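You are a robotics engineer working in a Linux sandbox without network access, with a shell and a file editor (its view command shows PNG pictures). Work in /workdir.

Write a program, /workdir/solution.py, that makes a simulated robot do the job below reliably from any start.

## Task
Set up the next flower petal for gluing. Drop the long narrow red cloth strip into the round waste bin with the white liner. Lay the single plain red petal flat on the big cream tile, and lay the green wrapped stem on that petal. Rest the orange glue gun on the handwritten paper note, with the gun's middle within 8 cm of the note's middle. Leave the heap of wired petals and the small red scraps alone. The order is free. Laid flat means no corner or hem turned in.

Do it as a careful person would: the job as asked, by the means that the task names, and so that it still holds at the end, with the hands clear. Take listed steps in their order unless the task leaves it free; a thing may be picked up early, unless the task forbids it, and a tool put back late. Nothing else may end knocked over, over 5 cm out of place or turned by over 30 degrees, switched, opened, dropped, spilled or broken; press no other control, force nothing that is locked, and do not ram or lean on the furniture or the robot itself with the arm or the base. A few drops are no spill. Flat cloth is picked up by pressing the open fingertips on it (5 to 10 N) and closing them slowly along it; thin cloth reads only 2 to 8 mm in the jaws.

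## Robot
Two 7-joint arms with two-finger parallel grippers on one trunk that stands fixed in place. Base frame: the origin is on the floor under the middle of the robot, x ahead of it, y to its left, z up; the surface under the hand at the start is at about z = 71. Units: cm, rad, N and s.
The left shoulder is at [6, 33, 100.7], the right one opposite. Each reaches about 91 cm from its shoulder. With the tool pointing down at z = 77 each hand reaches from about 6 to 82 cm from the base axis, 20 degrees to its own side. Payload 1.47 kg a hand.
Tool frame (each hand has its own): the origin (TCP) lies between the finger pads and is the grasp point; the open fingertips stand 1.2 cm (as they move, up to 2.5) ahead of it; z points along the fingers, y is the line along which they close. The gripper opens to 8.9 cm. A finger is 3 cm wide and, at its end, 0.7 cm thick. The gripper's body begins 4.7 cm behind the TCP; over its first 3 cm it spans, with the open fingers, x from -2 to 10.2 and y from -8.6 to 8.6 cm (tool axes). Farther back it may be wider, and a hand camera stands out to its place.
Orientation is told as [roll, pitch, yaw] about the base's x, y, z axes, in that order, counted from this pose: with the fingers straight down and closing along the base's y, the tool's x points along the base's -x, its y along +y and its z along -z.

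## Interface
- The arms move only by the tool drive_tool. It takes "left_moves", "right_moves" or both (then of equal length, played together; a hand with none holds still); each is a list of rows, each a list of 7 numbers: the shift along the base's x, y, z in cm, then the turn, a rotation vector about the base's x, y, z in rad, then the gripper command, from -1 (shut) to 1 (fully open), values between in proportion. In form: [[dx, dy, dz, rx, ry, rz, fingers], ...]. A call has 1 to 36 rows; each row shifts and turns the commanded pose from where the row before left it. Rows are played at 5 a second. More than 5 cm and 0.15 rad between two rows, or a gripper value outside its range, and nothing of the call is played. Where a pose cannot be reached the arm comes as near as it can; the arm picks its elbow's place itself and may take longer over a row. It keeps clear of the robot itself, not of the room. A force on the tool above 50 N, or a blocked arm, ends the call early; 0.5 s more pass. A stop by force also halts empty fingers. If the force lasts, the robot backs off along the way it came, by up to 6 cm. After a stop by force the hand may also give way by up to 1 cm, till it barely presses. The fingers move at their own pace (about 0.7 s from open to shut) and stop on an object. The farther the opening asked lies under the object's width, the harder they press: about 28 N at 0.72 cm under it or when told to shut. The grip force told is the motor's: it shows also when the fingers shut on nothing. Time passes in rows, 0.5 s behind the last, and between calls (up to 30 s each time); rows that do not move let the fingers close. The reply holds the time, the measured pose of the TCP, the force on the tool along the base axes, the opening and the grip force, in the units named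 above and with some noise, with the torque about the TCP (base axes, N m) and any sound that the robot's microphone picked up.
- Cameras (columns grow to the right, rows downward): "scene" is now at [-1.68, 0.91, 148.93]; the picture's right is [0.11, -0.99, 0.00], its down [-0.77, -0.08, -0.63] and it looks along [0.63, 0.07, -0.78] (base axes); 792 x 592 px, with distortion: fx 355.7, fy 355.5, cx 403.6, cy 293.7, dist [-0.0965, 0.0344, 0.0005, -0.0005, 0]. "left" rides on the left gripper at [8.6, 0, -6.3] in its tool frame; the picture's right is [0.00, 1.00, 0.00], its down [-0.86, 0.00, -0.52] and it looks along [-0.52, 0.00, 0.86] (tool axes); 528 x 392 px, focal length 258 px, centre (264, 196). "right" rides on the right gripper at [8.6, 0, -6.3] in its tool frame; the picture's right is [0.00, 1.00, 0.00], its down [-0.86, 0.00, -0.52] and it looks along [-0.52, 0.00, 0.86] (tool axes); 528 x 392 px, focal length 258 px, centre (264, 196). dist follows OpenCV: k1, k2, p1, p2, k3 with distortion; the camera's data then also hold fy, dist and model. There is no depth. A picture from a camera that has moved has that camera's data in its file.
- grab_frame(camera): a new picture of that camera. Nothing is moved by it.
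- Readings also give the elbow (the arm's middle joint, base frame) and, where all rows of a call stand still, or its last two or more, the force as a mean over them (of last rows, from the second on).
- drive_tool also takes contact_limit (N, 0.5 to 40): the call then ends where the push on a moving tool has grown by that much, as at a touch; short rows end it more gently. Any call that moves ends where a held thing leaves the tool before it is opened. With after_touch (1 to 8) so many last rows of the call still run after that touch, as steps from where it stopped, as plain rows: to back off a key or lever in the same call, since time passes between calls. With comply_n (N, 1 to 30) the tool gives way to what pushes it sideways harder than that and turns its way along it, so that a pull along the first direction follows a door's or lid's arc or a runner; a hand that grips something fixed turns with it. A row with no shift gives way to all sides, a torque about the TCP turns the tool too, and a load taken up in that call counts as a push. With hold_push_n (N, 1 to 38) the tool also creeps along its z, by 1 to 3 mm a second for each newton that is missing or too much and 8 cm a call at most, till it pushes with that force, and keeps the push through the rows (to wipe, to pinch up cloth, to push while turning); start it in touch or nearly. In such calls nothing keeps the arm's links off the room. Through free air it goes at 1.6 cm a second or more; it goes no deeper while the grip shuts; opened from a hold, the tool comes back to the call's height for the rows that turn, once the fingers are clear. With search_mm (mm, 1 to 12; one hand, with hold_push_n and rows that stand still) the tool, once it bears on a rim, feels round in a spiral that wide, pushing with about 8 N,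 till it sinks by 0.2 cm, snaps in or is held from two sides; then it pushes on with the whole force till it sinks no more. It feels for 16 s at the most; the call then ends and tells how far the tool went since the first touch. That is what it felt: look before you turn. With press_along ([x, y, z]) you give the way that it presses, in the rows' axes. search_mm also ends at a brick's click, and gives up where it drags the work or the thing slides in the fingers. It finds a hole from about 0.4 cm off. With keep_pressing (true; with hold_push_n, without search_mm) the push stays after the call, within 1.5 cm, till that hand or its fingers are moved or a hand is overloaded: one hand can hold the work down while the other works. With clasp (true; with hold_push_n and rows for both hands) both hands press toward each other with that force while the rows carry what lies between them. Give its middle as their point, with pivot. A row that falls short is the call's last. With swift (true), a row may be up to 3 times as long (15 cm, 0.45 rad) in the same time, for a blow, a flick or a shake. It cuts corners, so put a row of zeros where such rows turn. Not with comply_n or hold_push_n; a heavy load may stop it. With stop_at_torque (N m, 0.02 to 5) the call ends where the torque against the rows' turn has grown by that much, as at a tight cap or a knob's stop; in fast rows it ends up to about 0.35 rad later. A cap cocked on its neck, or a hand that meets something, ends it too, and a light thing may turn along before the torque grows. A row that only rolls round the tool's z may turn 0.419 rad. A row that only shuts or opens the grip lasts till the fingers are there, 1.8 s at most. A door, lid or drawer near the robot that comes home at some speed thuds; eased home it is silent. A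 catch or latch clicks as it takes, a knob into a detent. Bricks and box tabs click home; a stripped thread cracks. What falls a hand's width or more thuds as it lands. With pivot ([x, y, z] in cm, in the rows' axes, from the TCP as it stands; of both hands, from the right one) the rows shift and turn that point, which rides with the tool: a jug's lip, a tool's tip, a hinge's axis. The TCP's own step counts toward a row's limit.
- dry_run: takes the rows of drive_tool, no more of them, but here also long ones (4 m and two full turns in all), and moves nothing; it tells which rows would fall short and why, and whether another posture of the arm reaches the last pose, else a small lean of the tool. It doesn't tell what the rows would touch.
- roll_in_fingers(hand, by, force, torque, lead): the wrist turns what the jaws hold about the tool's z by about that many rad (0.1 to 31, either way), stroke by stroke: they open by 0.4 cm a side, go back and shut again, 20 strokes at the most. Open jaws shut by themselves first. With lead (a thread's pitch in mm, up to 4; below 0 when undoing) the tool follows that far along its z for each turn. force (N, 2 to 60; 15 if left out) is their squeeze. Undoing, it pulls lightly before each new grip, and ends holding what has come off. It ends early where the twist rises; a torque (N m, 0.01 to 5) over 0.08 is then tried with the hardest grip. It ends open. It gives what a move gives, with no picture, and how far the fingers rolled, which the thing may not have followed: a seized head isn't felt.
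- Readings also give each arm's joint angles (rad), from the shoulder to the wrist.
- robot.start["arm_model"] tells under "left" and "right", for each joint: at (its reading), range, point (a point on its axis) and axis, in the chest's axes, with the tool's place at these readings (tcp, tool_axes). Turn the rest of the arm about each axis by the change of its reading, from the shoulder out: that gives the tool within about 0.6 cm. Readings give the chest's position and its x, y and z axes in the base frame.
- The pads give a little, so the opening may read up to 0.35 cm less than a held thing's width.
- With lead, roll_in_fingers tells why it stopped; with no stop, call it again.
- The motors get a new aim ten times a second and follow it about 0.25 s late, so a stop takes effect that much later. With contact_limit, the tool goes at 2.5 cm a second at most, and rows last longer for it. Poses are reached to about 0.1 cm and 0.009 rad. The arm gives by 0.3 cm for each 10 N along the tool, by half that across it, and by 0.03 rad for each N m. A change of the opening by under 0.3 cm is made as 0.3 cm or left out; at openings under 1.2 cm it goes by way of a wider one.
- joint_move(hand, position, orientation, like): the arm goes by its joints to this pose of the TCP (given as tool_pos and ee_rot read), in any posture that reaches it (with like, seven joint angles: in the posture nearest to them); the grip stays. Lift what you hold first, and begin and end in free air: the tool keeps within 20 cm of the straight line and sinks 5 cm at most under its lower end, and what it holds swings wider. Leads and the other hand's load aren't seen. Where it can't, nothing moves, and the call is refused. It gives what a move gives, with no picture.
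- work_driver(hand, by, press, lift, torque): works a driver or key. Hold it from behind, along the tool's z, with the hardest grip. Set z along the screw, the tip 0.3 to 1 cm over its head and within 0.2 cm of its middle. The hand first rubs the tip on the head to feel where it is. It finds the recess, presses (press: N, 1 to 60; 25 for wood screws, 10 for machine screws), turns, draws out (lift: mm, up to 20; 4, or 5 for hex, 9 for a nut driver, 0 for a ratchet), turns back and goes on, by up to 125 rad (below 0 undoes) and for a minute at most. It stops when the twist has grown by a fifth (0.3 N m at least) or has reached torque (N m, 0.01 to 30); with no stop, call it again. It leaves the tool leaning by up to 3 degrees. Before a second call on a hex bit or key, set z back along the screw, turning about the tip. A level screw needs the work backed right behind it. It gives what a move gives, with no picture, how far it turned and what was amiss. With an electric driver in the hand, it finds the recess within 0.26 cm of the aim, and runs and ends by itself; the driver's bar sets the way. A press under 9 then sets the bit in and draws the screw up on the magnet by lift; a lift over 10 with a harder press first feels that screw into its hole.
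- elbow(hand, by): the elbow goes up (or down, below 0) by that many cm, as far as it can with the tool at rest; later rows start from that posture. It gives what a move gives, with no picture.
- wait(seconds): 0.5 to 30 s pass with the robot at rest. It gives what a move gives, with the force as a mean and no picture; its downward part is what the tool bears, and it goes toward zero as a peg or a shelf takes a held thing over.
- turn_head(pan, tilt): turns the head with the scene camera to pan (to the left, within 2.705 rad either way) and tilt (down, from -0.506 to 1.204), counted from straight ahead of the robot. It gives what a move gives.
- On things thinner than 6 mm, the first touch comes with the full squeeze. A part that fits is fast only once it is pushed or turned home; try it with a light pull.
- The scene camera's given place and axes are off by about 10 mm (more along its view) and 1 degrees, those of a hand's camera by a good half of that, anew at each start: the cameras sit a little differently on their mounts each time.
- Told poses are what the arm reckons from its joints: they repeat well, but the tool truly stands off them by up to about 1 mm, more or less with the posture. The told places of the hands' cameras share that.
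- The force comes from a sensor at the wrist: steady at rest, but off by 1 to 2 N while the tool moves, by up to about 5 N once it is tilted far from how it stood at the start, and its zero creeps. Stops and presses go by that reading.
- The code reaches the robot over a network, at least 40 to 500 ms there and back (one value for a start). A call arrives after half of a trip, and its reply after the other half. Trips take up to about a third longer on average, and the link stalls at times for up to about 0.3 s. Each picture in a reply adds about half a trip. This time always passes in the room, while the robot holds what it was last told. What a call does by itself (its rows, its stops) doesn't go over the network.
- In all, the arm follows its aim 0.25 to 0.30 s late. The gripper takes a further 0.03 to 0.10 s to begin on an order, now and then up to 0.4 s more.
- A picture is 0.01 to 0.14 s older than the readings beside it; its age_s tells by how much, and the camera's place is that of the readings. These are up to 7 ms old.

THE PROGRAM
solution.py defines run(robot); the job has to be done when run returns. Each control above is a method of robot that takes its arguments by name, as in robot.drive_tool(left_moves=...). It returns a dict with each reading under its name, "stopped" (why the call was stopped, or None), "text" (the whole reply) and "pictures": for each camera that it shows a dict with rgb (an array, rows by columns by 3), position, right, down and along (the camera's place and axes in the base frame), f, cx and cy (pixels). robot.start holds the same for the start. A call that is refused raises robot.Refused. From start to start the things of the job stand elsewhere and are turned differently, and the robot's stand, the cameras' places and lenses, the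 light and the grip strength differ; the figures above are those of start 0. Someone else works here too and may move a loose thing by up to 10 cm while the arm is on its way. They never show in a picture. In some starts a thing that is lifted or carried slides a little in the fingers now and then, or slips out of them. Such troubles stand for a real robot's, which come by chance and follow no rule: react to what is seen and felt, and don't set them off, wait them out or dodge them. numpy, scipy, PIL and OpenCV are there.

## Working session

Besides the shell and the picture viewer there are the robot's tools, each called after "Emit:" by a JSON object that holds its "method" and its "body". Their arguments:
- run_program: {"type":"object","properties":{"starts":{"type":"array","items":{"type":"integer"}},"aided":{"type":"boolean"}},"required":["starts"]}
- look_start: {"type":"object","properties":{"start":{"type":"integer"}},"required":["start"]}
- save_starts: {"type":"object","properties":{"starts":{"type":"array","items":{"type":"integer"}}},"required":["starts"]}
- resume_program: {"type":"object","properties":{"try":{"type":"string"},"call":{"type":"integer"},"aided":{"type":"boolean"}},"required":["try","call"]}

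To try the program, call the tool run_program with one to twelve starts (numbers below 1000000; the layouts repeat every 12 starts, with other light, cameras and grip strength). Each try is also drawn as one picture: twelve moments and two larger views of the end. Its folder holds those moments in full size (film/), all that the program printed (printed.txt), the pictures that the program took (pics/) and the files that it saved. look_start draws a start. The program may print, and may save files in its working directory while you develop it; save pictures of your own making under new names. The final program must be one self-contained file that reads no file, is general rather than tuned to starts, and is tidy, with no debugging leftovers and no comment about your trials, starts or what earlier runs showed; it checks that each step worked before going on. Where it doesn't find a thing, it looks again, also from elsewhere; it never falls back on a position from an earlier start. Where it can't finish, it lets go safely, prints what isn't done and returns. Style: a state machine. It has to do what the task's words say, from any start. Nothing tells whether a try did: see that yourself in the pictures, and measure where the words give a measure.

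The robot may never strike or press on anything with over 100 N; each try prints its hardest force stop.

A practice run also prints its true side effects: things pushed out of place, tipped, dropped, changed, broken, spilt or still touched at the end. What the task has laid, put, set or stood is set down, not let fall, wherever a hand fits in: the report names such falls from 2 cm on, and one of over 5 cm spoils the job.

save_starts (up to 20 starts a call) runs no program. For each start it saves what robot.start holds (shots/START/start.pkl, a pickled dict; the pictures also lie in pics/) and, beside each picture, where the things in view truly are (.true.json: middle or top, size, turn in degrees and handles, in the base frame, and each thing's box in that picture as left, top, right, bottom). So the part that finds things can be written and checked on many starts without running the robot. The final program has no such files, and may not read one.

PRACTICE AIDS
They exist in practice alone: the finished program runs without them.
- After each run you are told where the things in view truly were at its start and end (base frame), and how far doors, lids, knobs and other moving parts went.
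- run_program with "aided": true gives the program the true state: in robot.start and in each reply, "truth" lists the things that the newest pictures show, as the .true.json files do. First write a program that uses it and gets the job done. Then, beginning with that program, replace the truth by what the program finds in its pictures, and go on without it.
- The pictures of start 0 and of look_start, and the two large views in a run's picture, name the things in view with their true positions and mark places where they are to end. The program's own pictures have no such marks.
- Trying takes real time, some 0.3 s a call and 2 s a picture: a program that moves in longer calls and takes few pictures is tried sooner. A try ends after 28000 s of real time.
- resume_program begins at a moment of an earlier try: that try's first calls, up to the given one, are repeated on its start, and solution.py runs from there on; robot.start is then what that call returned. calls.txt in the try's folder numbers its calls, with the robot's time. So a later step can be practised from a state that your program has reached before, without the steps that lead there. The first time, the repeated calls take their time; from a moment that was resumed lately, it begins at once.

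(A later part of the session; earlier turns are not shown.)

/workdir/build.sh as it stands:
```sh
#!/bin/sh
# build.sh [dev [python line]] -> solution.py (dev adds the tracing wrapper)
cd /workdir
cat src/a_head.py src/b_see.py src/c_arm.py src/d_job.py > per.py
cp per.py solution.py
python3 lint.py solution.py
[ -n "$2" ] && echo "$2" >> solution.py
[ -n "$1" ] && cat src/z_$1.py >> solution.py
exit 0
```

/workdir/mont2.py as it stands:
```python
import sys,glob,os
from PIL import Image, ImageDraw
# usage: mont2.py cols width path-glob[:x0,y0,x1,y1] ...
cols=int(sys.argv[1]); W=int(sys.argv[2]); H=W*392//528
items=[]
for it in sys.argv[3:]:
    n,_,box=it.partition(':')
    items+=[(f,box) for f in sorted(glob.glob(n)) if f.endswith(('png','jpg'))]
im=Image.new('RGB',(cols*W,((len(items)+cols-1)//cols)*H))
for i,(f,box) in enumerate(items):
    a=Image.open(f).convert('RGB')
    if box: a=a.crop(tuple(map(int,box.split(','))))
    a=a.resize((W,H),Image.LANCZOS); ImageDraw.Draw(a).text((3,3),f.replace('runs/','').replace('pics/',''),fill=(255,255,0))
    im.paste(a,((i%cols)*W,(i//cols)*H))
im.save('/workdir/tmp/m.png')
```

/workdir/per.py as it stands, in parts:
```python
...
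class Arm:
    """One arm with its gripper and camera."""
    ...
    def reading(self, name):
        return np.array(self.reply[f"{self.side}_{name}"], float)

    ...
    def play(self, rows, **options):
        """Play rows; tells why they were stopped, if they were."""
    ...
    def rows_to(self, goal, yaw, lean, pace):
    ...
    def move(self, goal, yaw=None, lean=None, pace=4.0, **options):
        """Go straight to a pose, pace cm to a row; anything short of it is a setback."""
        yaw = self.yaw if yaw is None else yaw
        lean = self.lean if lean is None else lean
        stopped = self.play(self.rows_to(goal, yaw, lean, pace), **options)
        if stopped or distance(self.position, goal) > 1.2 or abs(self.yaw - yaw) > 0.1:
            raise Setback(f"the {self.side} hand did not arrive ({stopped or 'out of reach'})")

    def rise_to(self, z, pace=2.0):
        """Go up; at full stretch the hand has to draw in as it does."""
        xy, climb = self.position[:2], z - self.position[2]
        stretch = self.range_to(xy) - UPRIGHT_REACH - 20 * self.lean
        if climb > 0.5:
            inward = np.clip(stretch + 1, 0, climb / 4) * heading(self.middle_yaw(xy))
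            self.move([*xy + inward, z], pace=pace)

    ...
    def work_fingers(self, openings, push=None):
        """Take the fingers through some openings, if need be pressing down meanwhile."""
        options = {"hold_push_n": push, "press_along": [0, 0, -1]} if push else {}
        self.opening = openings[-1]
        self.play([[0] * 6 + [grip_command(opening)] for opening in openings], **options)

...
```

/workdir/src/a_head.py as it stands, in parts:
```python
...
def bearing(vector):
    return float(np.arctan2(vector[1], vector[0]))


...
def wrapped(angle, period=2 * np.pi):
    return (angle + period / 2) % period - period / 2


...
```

```bash
cd /workdir && for s in 9 2; do grep -v "sight\|check_load" runs/013_start$s/log.txt | head -34 | cut -c1-150; echo; done; python3 mont2.py 4 330 'runs/013_start9/film/0[2-9]*'
```

```text
[  4   9.1] survey [] bin:0.80 note:0.74 gun:0.74 tile:0.81 petal:0.95 stem:0.81 strip:1.00
[  5  15.3] move right p[29.7, -23.0, 88.4] yaw-2.74 lean0.00 gap3.97 gf0.0 F[0.0, -0.1, 0.1]
[  6  15.3] plan_gun left [35.0, -23.5] off[4.6, 1.9] swing24 tip[19.6, -41.5]
[  6  15.3] plan_hold [4.5, -7.9]
[  7  19.7] move right p[34.8, -33.2, 86.1] yaw-4.71 lean0.00 gap3.97 gf0.0 F[0.1, -0.1, -0.1]
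[  8  25.0] move right p[34.9, -33.2, 74.6] yaw-4.71 lean0.00 gap3.97 gf0.1 F[0.0, -0.3, -0.2]
[  9  27.6] feel_down_to True right p[34.9, -33.2, 73.5] yaw-4.71 lean0.00 gap4.0 gf0.1 F[-0.2, -0.2, 2.3]
[ 10  29.2] hold_down None right p[35.0, -33.2, 73.5] yaw-4.71 lean0.00 gap4.0 gf0.0 F[-0.6, -0.3, 3.7]
[ 11  32.2] move left p[43.3, 9.4, 89.8] yaw1.01 lean-0.00 gap5.59 gf0.1 F[-0.3, 0.1, -0.4]
[ 14  39.2] move left p[45.1, 7.6, 89.8] yaw4.15 lean0.00 gap5.59 gf0.0 F[-0.1, -0.1, -0.1]
[ 15  39.2] aim_twice gun=[44.6, 8.1] 15 m0.88 err[-0.1, -0.0] shift[0.21, 0.59]
[ 15  39.2] plan_gun left [35.0, -23.5] off[4.6, 1.9] swing25 tip[19.7, -41.6]
[ 16  44.8] move left p[39.6, 10.1, 87.3] yaw1.83 lean0.00 gap5.59 gf0.0 F[0.2, 0.2, -0.1]
[ 17  46.7] move left p[39.6, 10.2, 78.8] yaw1.83 lean-0.00 gap5.59 gf0.0 F[0.2, -0.4, 0.1]
[ 18  46.7] changed_share 0.000
[ 19  48.8] move left p[39.7, 10.2, 77.1] yaw1.83 lean-0.00 gap5.59 gf0.0 F[0.3, -0.3, -0.1]
[ 20  52.9] feel_down_to False left p[39.7, 10.2, 74.2] yaw1.83 lean-0.00 gap5.59 gf0.1 F[0.3, 0.0, -0.4]
[ 21  55.1] grasp None left p[39.7, 10.2, 74.2] yaw1.83 lean-0.00 gap3.05 gf28.1 F[0.2, -0.3, -0.2]
[ 22  58.2]    truth hot glue gun [44.7, 8.1, 72.4] -> [44.7, 8.1, 75.6] 13.0 1 None None
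[ 22  58.2] move left p[39.6, 10.2, 77.4] yaw1.83 lean0.00 gap3.05 gf27.5 F[0.5, -0.3, -1.7]
[ 23  69.4]    truth hot glue gun [44.7, 8.1, 75.6] -> [37.5, -15.6, 75.7] 31.0 1 None None
[ 23  69.4]    truth handwritten note [32.8, -25.1, 71.0] -> [34.6, -27.1, 71.0] None None 1.0 71.0
[ 23  69.4] move left p[32.1, -15.2, 77.5] yaw2.15 lean-0.00 gap3.05 gf27.9 F[-0.1, 0.3, -0.9]
[ 24  71.3] move right p[34.8, -33.2, 78.9] yaw-4.71 lean0.00 gap3.97 gf0.1 F[-0.2, -0.5, -0.1]
[ 25  72.9] move right p[34.8, -45.3, 88.0] yaw-4.71 lean0.00 gap3.97 gf0.0 F[-0.2, -0.1, -0.1]
[ 26  77.1]    truth hot glue gun [37.6, -15.6, 75.6] -> [35.0, -23.6, 75.6] 38.0 1 None None
[ 26  77.1]    truth handwritten note [34.6, -27.1, 71.0] -> [37.2, -31.4, 71.0] None None 1.0 71.0
[ 26  77.1] move left p[29.6, -23.8, 77.5] yaw2.26 lean-0.00 gap3.0 gf27.8 F[0.3, 0.0, -1.2]
[ 27  81.7]    truth hot glue gun [35.0, -23.6, 75.6] -> [35.0, -23.5, 72.8] 38.0 1 None None
[ 28  83.5] feel_down_to True left p[29.6, -23.8, 74.2] yaw2.26 lean0.00 gap3.0 gf28.0 F[0.2, -0.1, 0.4]
[ 30  87.4] move left p[29.6, -23.7, 77.2] yaw2.27 lean-0.00 gap4.97 gf0.0 F[0.1, -0.2, -0.3]
[ 31  89.3] move left p[29.5, -23.7, 88.0] yaw2.26 lean-0.00 gap4.97 gf0.1 F[0.0, 0.3, -0.2]
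[ 34  98.7] move right p[30.3, -25.3, 88.4] yaw-2.84 lean0.00 gap3.97 gf0.0 F[-0.6, -0.6, 0.1]
[ 36 100.4] move right p[36.6, -31.8, 88.5] yaw-3.10 lean-0.01 gap3.97 gf0.1 F[0.0, -0.7, 0.2]

[  4   9.5] survey [] bin:0.85 note:0.82 gun:0.75 tile:0.96 petal:0.86 stem:0.81 strip:1.00
[  5  15.3] move right p[34.5, -22.7, 88.5] yaw-2.79 lean-0.00 gap3.96 gf0.0 F[-0.1, -0.2, -0.6]
[  6  15.3] plan_gun left [35.9, -23.0] off[0.0, 2.0] swing21 tip[41.4, -46.0]
[  6  15.3] plan_hold [-1.5, -6.3]
[  7  19.6] move right p[34.4, -31.2, 86.0] yaw-4.71 lean0.00 gap3.96 gf0.1 F[-0.2, -0.2, -0.8]
[  8  24.8] move right p[34.4, -31.3, 74.5] yaw-4.71 lean0.01 gap3.96 gf0.2 F[0.1, -0.1, -0.5]
[  9  27.5] feel_down_to True right p[34.5, -31.2, 73.5] yaw-4.71 lean0.01 gap4.0 gf0.2 F[-0.3, -0.4, 1.0]
[ 10  29.1] hold_down None right p[34.6, -31.3, 73.5] yaw-4.71 lean0.01 gap4.0 gf1.1 F[-0.7, -0.6, 3.8]
[ 11  31.7] move left p[44.9, 6.3, 89.8] yaw0.97 lean0.00 gap5.59 gf0.0 F[-0.4, 0.4, 0.2]
[ 14  39.4] move left p[45.0, 4.9, 89.8] yaw4.11 lean0.00 gap5.59 gf0.0 F[-0.6, 0.3, -0.1]
[ 15  39.4] aim_twice gun=[45.5, 4.4] 70 m0.78 err[0.0, -0.2] shift[0.06, -0.73]
[ 15  39.4] plan_gun left [35.9, -23.0] off[0.0, 2.0] swing22 tip[41.0, -46.1]
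[ 16  43.6] move left p[41.0, 1.4, 87.3] yaw2.80 lean0.00 gap5.59 gf0.1 F[-0.2, 0.8, 0.1]
[ 17  46.9] move left p[41.0, 1.4, 78.7] yaw2.80 lean-0.01 gap5.59 gf0.0 F[-0.3, 0.3, 0.0]
[ 18  46.9] changed_share 0.000
[ 19  48.6] move left p[41.0, 1.4, 77.2] yaw2.80 lean0.00 gap5.59 gf0.0 F[0.0, 0.2, 0.4]
[ 20  52.3] feel_down_to False left p[41.0, 1.5, 74.2] yaw2.80 lean0.00 gap5.59 gf0.0 F[-0.4, 0.4, 0.3]
[ 21  54.8] grasp None left p[41.0, 1.5, 74.2] yaw2.80 lean0.01 gap3.08 gf22.1 F[-0.9, 0.8, 1.3]
[ 22  56.9]    truth hot glue gun [45.4, 4.5, 72.3] -> [45.4, 4.5, 75.6] 71.0 1 None None
[ 22  56.9] move left p[41.0, 1.4, 77.4] yaw2.80 lean-0.00 gap3.08 gf21.5 F[0.1, 0.5, -1.5]
[ 23  66.0]    truth hot glue gun [45.4, 4.5, 75.6] -> [39.4, -12.5, 75.6] 84.0 0 None None
[ 23  66.0]    truth handwritten note [37.1, -24.9, 71.0] -> [40.4, -28.6, 71.0] None None 1.0 71.0
[ 23  66.0] move left p[35.8, -16.5, 77.5] yaw3.03 lean0.01 gap3.08 gf21.7 F[-0.3, 0.2, -1.9]
[ 24  68.6] move right p[34.4, -31.3, 79.0] yaw-4.71 lean0.01 gap3.96 gf0.1 F[-0.3, -0.2, -0.6]
[ 25  70.1] move right p[34.4, -43.2, 88.0] yaw-4.71 lean0.01 gap3.96 gf0.1 F[-0.3, -0.1, -0.8]
[ 26  75.2]    truth hot glue gun [39.4, -12.5, 75.6] -> [35.7, -22.9, 75.6] 93.0 1 None None
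[ 26  75.2]    truth handwritten note [40.4, -28.6, 71.0] -> [42.7, -32.5, 71.0] None None 1.0 71.0
[ 26  75.2] move left p[32.8, -27.4, 77.5] yaw3.18 lean-0.00 gap3.08 gf21.6 F[-0.2, 0.7, -1.3]
[ 27  79.9]    truth hot glue gun [35.7, -22.9, 75.6] -> [35.7, -23.0, 72.7] 93.0 1 None None
[ 28  81.8] feel_down_to True left p[32.8, -27.4, 74.2] yaw3.18 lean0.00 gap3.04 gf22.2 F[-0.4, 0.1, 0.4]
[ 30  85.8] move left p[32.7, -27.4, 77.2] yaw3.18 lean0.00 gap5.08 gf0.1 F[-0.3, 0.5, 0.1]
[ 31  87.6] move left p[32.8, -27.4, 88.0] yaw3.18 lean0.00 gap5.08 gf0.1 F[-0.2, 0.7, -0.1]
[ 34  98.0] move right p[35.9, -24.9, 88.5] yaw-2.88 lean0.00 gap3.96 gf0.0 F[-0.2, 0.4, -0.4]
[ 36 100.5] move right p[42.7, -32.6, 88.4] yaw-3.13 lean-0.00 gap3.96 gf0.0 F[-0.3, -0.2, -0.8]
```

View /workdir/tmp/m.png

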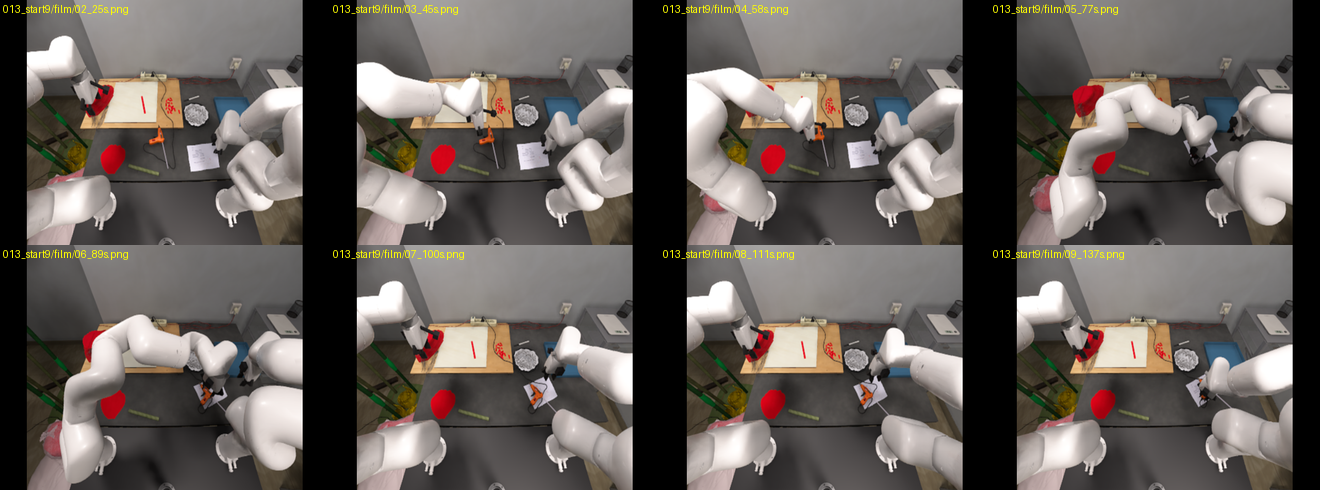

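```bash
cd /workdir && ls runs/013_start9/pics | grep png | tr '\n' ' '; grep "truth hand" runs/013_start9/log.txt runs/013_start2/log.txt | cut -c1-140; sed -n 1,40p runs/013_start9/calls.txt | cut -c1-160
```

```text
000_left.png 000_right.png 000_scene.png 005_scene.png 008_right.png 016_left.png 020_left.png 024_left.png 048_right.png 051_right.png 054_scene.png 057_right.png 059_right.png 063_right.png 066_right.png 081_right.png 085_scene.png runs/013_start9/log.txt:[ 23  69.4]    truth handwritten note [32.8, -25.1, 71.0] -> [34.6, -27.1, 71.0] None None 1.0 71.0
runs/013_start9/log.txt:[ 26  77.1]    truth handwritten note [34.6, -27.1, 71.0] -> [37.2, -31.4, 71.0] None None 1.0 71.0
runs/013_start9/log.txt:[ 55 136.5]    truth handwritten note [37.2, -31.4, 71.0] -> [38.9, -33.5, 71.0] None None 1.0 71.0
runs/013_start2/log.txt:[ 23  66.0]    truth handwritten note [37.1, -24.9, 71.0] -> [40.4, -28.6, 71.0] None None 1.0 71.0
runs/013_start2/log.txt:[ 26  75.2]    truth handwritten note [40.4, -28.6, 71.0] -> [42.7, -32.5, 71.0] None None 1.0 71.0
runs/013_start2/log.txt:[ 55 140.3]    truth handwritten note [42.6, -32.5, 71.0] -> [44.1, -33.2, 71.0] None None 1.0 71.0
1 5.8 s joint_move
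2 7.8 s joint_move
3 9.1 s turn_head
4 9.2 s grab_frame
5 15.3 s drive_tool
6 15.5 s grab_frame
7 19.7 s drive_tool
8 25.0 s drive_tool
9 27.6 s drive_tool
10 29.2 s drive_tool
11 32.2 s drive_tool
12 32.3 s grab_frame
13 37.6 s drive_tool
14 39.2 s drive_tool
15 39.3 s grab_frame
16 44.8 s drive_tool
17 46.7 s drive_tool
18 46.8 s grab_frame
19 48.8 s drive_tool
20 52.9 s drive_tool
21 55.1 s drive_tool
22 58.2 s drive_tool
23 69.4 s drive_tool
24 71.3 s drive_tool
25 72.9 s drive_tool
26 77.1 s drive_tool
27 81.7 s drive_tool
28 83.5 s drive_tool
29 86.2 s drive_tool
30 87.4 s drive_tool
31 89.3 s drive_tool
32 92.5 s joint_move
33 95.1 s wait
34 98.7 s drive_tool
35 98.8 s grab_frame
36 100.4 s drive_tool
37 100.5 s grab_frame
38 103.3 s joint_move
39 104.4 s turn_head
40 104.5 s grab_frame
```

```bash
cd /workdir && R=runs/013_start9; S=runs/013_start2; python3 mont2.py 3 440 $R/film/01*:330,260,560,430 $R/film/04*:330,260,560,430 $R/pics/051_right.png $S/film/01*:330,260,560,430 $S/film/04*:330,260,560,430 $S/pics/051_right.png; python3 -c "
from PIL import Image; import glob
print([ (f,Image.open(f).size) for f in glob.glob('runs/013_start9/film/0[14]*')])"; ls $S/film $S/pics | tr '\n' ' '
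```

```text
[('runs/013_start9/film/01_9s.png', (640, 400)), ('runs/013_start9/film/04_58s.png', (640, 400))]
runs/013_start2/film: 00_0s.png 01_10s.png 02_25s.png 03_37s.png 04_52s.png 05_75s.png 06_94s.png 07_106s.png 08_121s.png 09_140s.png 10_158s.png 11_160s.png  runs/013_start2/pics: 000_left.json 000_left.png 000_right.json 000_right.png 000_scene.json 000_scene.png 005_scene.json 005_scene.png 008_right.json 008_right.png 016_left.json 016_left.png 020_left.json 020_left.png 024_left.json 024_left.png 047_right.json 047_right.png 050_right.json 050_right.png 053_scene.json 053_scene.png 056_right.json 056_right.png 058_right.json 058_right.png 062_right.json 062_right.png 065_right.json 065_right.png 081_right.json 081_right.png 085_scene.json 085_scene.png 
```

View /workdir/tmp/m.png

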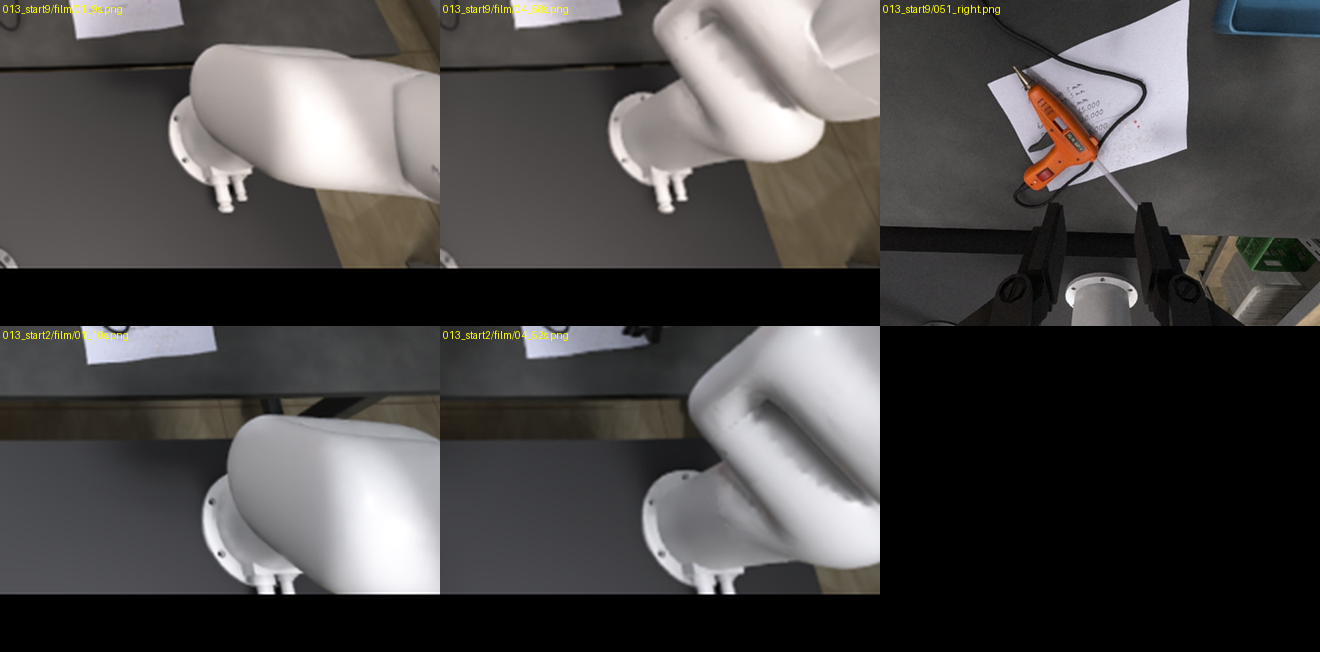

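```bash
cd /workdir && cat > src/z_x2.py <<'EOF'

def run(robot):
    arm = Arm(robot, "right"); arm.yaw = -3.14 + wrapped(arm.yaw + 3.14); arm.opening = 0
    def st(tag):
        r = robot.grab_frame(camera="right"); T = {t["name"]: t for t in r["truth"]}
        n, g = T.get("handwritten note"), T.get("hot glue gun"); c = n and np.array(n["own_corners"])
        print(tag, np.round(arm.position, 1), arm.reading("contact_force"), "note", n and (n["centre"], round(np.degrees(bearing(c[3] + c[2] - c[0] - c[1]))), n["top_z"], n["lies_open"]), "gun", g and (g["centre"], g["yaw"]))
    st("start")
    still = [[0] * 6 + [-1]] * 5
    arm.play(still, hold_push_n=3); st("press")
    for i in range(3):
        print(arm.play([[-2.0 / 10, 5.5 / 10, 0, 0, 0, 0.0, -1]] * 10, hold_push_n=3)); st("slid")
    print(arm.play([[0, 0, 0, 0, 0, -0.03, -1]] * 10, hold_push_n=3)); st("turned")
    arm.work_fingers([3.5, 4, 5, 5]); arm.rise_to(88); robot.wait(seconds=2); st("end")
EOF
./build.sh x2
```

```text
unused local contour in __init__
unused globals []
unused methods []
long lines [23, 312, 626, 1046, 1054, 1055]
```

Emit:
{"method": "resume_program", "body": {"try": "012_start9", "call": 179, "aided": true}}

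```text
start 9: the program ran to its end; ended at 410 s after 15 calls; force stops 0; side effects: none; picture: runs/014_start9/film.png
truly, at the start (base frame, cm): cloth strip middle [69.1, 18.2, 72.9], its own corners [[77.2, 21.2, 72.9], [60.6, 16.8, 72.8], [61.0, 15.4, 72.7], [77.6, 19.7, 72.8]], 100% lying open; waste bin middle [61.2, -24.2, 61.8], turned -90.0 degrees; plain petal middle [30.9, 35.0, 71.2], its own corners [[24.2, 39.7, 71.0], [21.7, 32.0, 71.0], [35.8, 28.3, 71.0], [38.0, 39.8, 71.0]], 100% lying open; work tile top [73.8, 27.0, 72.7], turned -90.0 degrees; wrapped flower stem middle [23.4, 13.8, 72.0], turned 76.0 degrees; hot glue gun middle [44.7, 8.1, 72.4], turned 13.0 degrees; handwritten note middle [31.0, -25.0, 71.0], its own corners [[22.5, -15.5, 71.0], [24.4, -34.5, 71.0], [39.7, -35.6, 71.0], [37.7, -14.5, 71.0]], 100% lying open; stem wire middle [60.3, 48.2, 72.1], turned -4.0 degrees; stem wire middle [61.1, 47.9, 72.1], turned -4.0 degrees; stem wire middle [60.3, 48.8, 72.1], turned -5.0 degrees; stem wire middle [60.0, 49.1, 72.1], turned -5.0 degrees; stem wire middle [61.1, 48.5, 72.1], turned -4.0 degrees; stem wire middle [60.6, 49.4, 72.1], turned -6.0 degrees; stem wire middle [60.6, 49.7, 72.1], turned -6.0 degrees; stem wire middle [60.0, 50.0, 72.1], turned -6.0 degrees; stem wire middle [59.0, 50.6, 72.1], turned -7.0 degrees
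truly, at the end (base frame, cm): cloth strip middle [59.8, -25.3, 53.4], its own corners [[67.8, -26.7, 52.5], [53.7, -25.2, 57.8], [53.9, -23.7, 57.8], [67.8, -25.2, 52.5]], 94% lying open; waste bin middle [61.2, -24.2, 61.8], turned -90.0 degrees; plain petal middle [30.9, 35.0, 71.2], its own corners [[24.2, 39.7, 71.0], [21.7, 32.0, 71.0], [35.8, 28.3, 71.0], [38.0, 39.8, 71.0]], 100% lying open; work tile top [73.8, 27.0, 72.7], turned -90.0 degrees; wrapped flower stem middle [23.4, 13.8, 72.0], turned 76.0 degrees; hot glue gun middle [32.8, -27.5, 72.9], turned 48.0 degrees; handwritten note middle [32.5, -30.5, 71.0], its own corners [[33.0, -17.7, 71.0], [21.1, -32.8, 71.0], [31.4, -44.2, 71.0], [44.6, -27.7, 71.0]], 100% lying open; glue gun switch middle [29.1, -30.1, 74.1], turned to 12.0 degrees (shut -12.0, open 12.0); glue gun trigger middle [32.9, -29.3, 72.8], turned to -0.0 degrees (shut 0.0, open 22.0); glue stick in the gun middle [26.8, -40.9, 71.9], slid to 0.0 (shut 0.0, open 9.0); stem wire middle [60.3, 48.2, 72.1], turned -4.0 degrees; stem wire middle [60.0, 49.1, 72.1], turned -5.0 degrees; stem wire middle [60.3, 48.8, 72.1], turned -5.0 degrees; stem wire middle [59.0, 50.6, 72.1], turned -7.0 degrees; stem wire middle [58.9, 50.9, 72.1], turned -7.0 degrees; stem wire middle [61.1, 47.9, 72.1], turned -4.0 degrees
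truly, parts that move: glue gun switch turns from -12 (shut) to 12 (open) degrees: 12 at the start, 12 to 12 on the way, 12 at the end; glue gun trigger turns from 0 (shut) to 22 (open) degrees: -0 at the start, -0 to -0 on the way, -0 at the end; glue stick in the gun slides from 0 (shut) to 90 (open) mm: -0 at the start, -0 to -0 on the way, 0 at the end
start [ 32.4 -42.2  74.7] [-0.2  0.1  0.3] note ([37.6, -42.7, 71.0], -25, 71.0, 1.0) gun ([37.6, -40.7, 72.8], 53.0)
press [ 32.4 -42.2  74.6] [-1.2  0.   3.2] note ([37.6, -42.7, 71.0], -25, 71.0, 1.0) gun ([37.6, -40.7, 72.7], 53.0)
None
slid [ 30.5 -36.8  74.7] [ 0.4 -1.4  0.9] note ([35.6, -38.5, 71.0], -38, 71.0, 1.0) gun ([35.6, -35.2, 72.8], 53.0)
None
slid [ 28.5 -31.3  74.6] [ 0.9 -2.1  2.5] note ([33.7, -33.1, 71.0], -39, 71.0, 1.0) gun ([33.7, -29.8, 72.8], 52.0)
stopped in row 7 (right hand): the arm was blocked (arm near the robot's body); the commanded pose is now the measured one
slid [ 27.5 -28.6  74.6] [-1.8  0.8  2.6] note ([32.5, -30.3, 71.0], -41, 71.0, 1.0) gun ([32.7, -27.2, 72.8], 52.0)
stopped in row 4 (right hand): the arm was blocked (arm near the robot's body); the commanded pose is now the measured one
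turned [ 27.5 -28.6  74.7] [-0.2 -0.3  1.1] note ([32.5, -30.5, 71.0], -44, 71.0, 1.0) gun ([32.8, -27.4, 72.8], 49.0)
end [ 27.5 -28.6  88. ] [-0.3 -0.1  0. ] note ([32.5, -30.5, 71.0], -44, 71.0, 1.0) gun ([32.8, -27.5, 72.9], 48.0)
```

```bash
cd /workdir
cat > src/z_x3.py <<'EOF'

def run(robot):
    arm = Arm(robot, "right"); arm.yaw = -3.14 + wrapped(arm.yaw + 3.14); arm.opening = 5
    arm.work_fingers([4, 5, 5]); arm.rise_to(84)
    for y in (-22, -33):
        for yaw in (-0.9, -2.2, -3.8, -5.2):
            try:
                arm.move([38, y, 84], yaw, 0.0)
            except Setback as e:
                print(y, yaw, e); continue
            rows = arm.rows_to([38, y, 74.5], yaw, 0, 5) + [[-1, 0, 0, 0, 0, 0, 0]] * 20
            r = robot.dry_run(right_moves=[[float(v) for v in row] for row in rows])
            print(y, yaw, np.round(arm.reading("elbow")), r["text"][:230].replace("\n", " "))
EOF
./build.sh x3 >/dev/null; grep "truth hand\|truth hot" runs/012_start2/log.txt | cut -c1-120
```

```text
[ 94 214.6]    truth hot glue gun [45.5, 4.6, 72.3] -> [45.5, 4.6, 75.5] 71.0 0 None None
[ 95 226.7]    truth hot glue gun [45.5, 4.6, 75.5] -> [36.1, -21.6, 75.6] 92.0 0 None None
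[ 95 226.7]    truth handwritten note [36.0, -24.9, 71.0] -> [44.2, -33.6, 71.0] None None 1.0 71.0
[ 96 227.9]    truth hot glue gun [36.1, -21.6, 75.6] -> [35.7, -22.9, 75.6] 93.0 0 None None
[ 97 232.6]    truth hot glue gun [35.7, -22.9, 75.6] -> [35.7, -22.9, 72.8] 93.0 0 None None
[121 277.3]    truth hot glue gun [35.8, -22.6, 72.3] -> [35.8, -22.6, 75.6] 92.0 0 None None
[122 282.2]    truth hot glue gun [35.8, -22.6, 75.6] -> [41.8, -31.1, 75.6] 95.0 0 None None
[123 286.8]    truth hot glue gun [41.8, -31.1, 75.6] -> [41.8, -31.1, 72.8] 95.0 0 None None
```

Emit:
{"method": "resume_program", "body": {"try": "012_start9", "call": 179}}

```text
start 9: the program ran to its end; ended at 428 s after 20 calls; force stops 0; side effects: none; picture: runs/015_start9/film.png
truly, at the start (base frame, cm): cloth strip middle [69.1, 18.2, 72.9], its own corners [[77.2, 21.2, 72.9], [60.6, 16.8, 72.8], [61.0, 15.4, 72.7], [77.6, 19.7, 72.8]], 100% lying open; waste bin middle [61.2, -24.2, 61.8], turned -90.0 degrees; plain petal middle [30.9, 35.0, 71.2], its own corners [[24.2, 39.7, 71.0], [21.7, 32.0, 71.0], [35.8, 28.3, 71.0], [38.0, 39.8, 71.0]], 100% lying open; work tile top [73.8, 27.0, 72.7], turned -90.0 degrees; wrapped flower stem middle [23.4, 13.8, 72.0], turned 76.0 degrees; hot glue gun middle [44.7, 8.1, 72.4], turned 13.0 degrees; handwritten note middle [31.0, -25.0, 71.0], its own corners [[22.5, -15.5, 71.0], [24.4, -34.5, 71.0], [39.7, -35.6, 71.0], [37.7, -14.5, 71.0]], 100% lying open; stem wire middle [60.3, 48.2, 72.1], turned -4.0 degrees; stem wire middle [61.1, 47.9, 72.1], turned -4.0 degrees; stem wire middle [60.3, 48.8, 72.1], turned -5.0 degrees; stem wire middle [60.0, 49.1, 72.1], turned -5.0 degrees; stem wire middle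 [61.1, 48.5, 72.1], turned -4.0 degrees; stem wire middle [60.6, 49.4, 72.1], turned -6.0 degrees; stem wire middle [60.6, 49.7, 72.1], turned -6.0 degrees; stem wire middle [60.0, 50.0, 72.1], turned -6.0 degrees; stem wire middle [59.0, 50.6, 72.1], turned -7.0 degrees
truly, at the end (base frame, cm): waste bin middle [61.2, -24.2, 61.8], turned -90.0 degrees; plain petal middle [30.9, 35.0, 71.2], its own corners [[24.2, 39.7, 71.0], [21.7, 32.0, 71.0], [35.8, 28.3, 71.0], [38.0, 39.8, 71.0]], 100% lying open; work tile top [73.8, 27.0, 72.7], turned -90.0 degrees; wrapped flower stem middle [23.4, 13.8, 72.0], turned 76.0 degrees; hot glue gun middle [37.7, -40.7, 72.7], turned 53.0 degrees; handwritten note middle [37.6, -42.6, 71.0], its own corners [[34.0, -30.4, 71.0], [27.6, -48.4, 71.0], [40.9, -55.9, 71.0], [48.1, -36.0, 71.0]], 100% lying open; glue gun trigger middle [37.8, -42.4, 72.6], turned to -0.0 degrees (shut 0.0, open 22.0); glue gun switch middle [34.2, -43.5, 74.1], turned to 12.0 degrees (shut -12.0, open 12.0); glue stick in the gun middle [32.8, -54.5, 72.3], slid to 0.0 (shut 0.0, open 9.0); glue gun cord middle [59.6, -16.7, 72.8]; tray for finished petals middle [60.5, -56.5, 72.7], turned -90.0 degrees; cloth offcut middle [62.9, -10.9, 72.1], its own corners [[61.1, -11.7, 72.0], [64.6, -11.2, 72.0], [64.7, -10.1, 72.0], [61.2, -10.5, 72.0]], 100% lying open; stem wire middle [60.3, 48.2, 72.1], turned -4.0 degrees; stem wire middle [60.0, 49.1, 72.1], turned -5.0 degrees; stem wire middle [60.3, 48.8, 72.1], turned -5.0 degrees; stem wire middle [59.0, 50.6, 72.1], turned -7.0 degrees
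truly, parts that move: glue gun switch turns from -12 (shut) to 12 (open) degrees: 12 at the start, 12 to 12 on the way, 12 at the end; glue gun trigger turns from 0 (shut) to 22 (open) degrees: -0 at the start, -0 to -0 on the way, -0 at the end; glue stick in the gun slides from 0 (shut) to 90 (open) mm: 0 at the start, 0 to 0 on the way, 0 at the end
-22 -0.9 [  4. -32. 130.] right hand would fall short: row 19, 22 (row 19: the arm would meet the robot's body; short by 1.0 cm and 0.0 rad; no clear posture reaches the last pose from here)
-22 -2.2 [  4. -31. 130.] right hand would fall short: row 19, 20, 21, 22 (row 19: the arm would meet the robot's body; short by 1.0 cm and 0.0 rad; no clear posture reaches the last pose from here)
-22 -3.8 [  3. -30. 130.] right hand would fall short: row 19, 22 (row 19: the arm would meet the robot's body; short by 1.0 cm and 0.0 rad; no clear posture reaches the last pose from here)
-22 -5.2 [  3. -27. 130.] right hand would fall short: row 18, 19, 20, 21, 22 (row 18: joint 4, 7 at its end (1 is at the shoulder); short by 0.5 cm and 0.0 rad; no clear posture reaches the last pose from here)
-33 -0.9 [  3. -34. 130.] right hand would fall short: row 15, 16, 17, 18, 19, 20, 21, 22 (row 15: the arm would meet the robot's body; short by 0.4 cm and 0.0 rad; no clear posture reaches the last pose from here)
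-33 -2.2 [  3. -32. 130.] right hand would fall short: row 14, 15, 16, 17, 18, 19, 20, 21, 22 (row 14: the arm would meet the robot's body; short by 0.5 cm and 0.0 rad; no clear posture reaches the last pose from here)
-33 -3.8 [  3. -30. 130.] right hand would fall short: row 16, 17, 18, 19, 20, 21, 22 (row 16: the arm would meet the robot's body; short by 1.0 cm and 0.0 rad; no clear posture reaches the last pose from here)
-33 -5.2 [  3. -27. 130.] right hand would fall short: row 15, 16, 17, 18, 19, 20, 21, 22 (row 15: the arm would meet the robot's body; short by 0.4 cm and 0.0 rad; no clear posture reaches the last pose from here)
```

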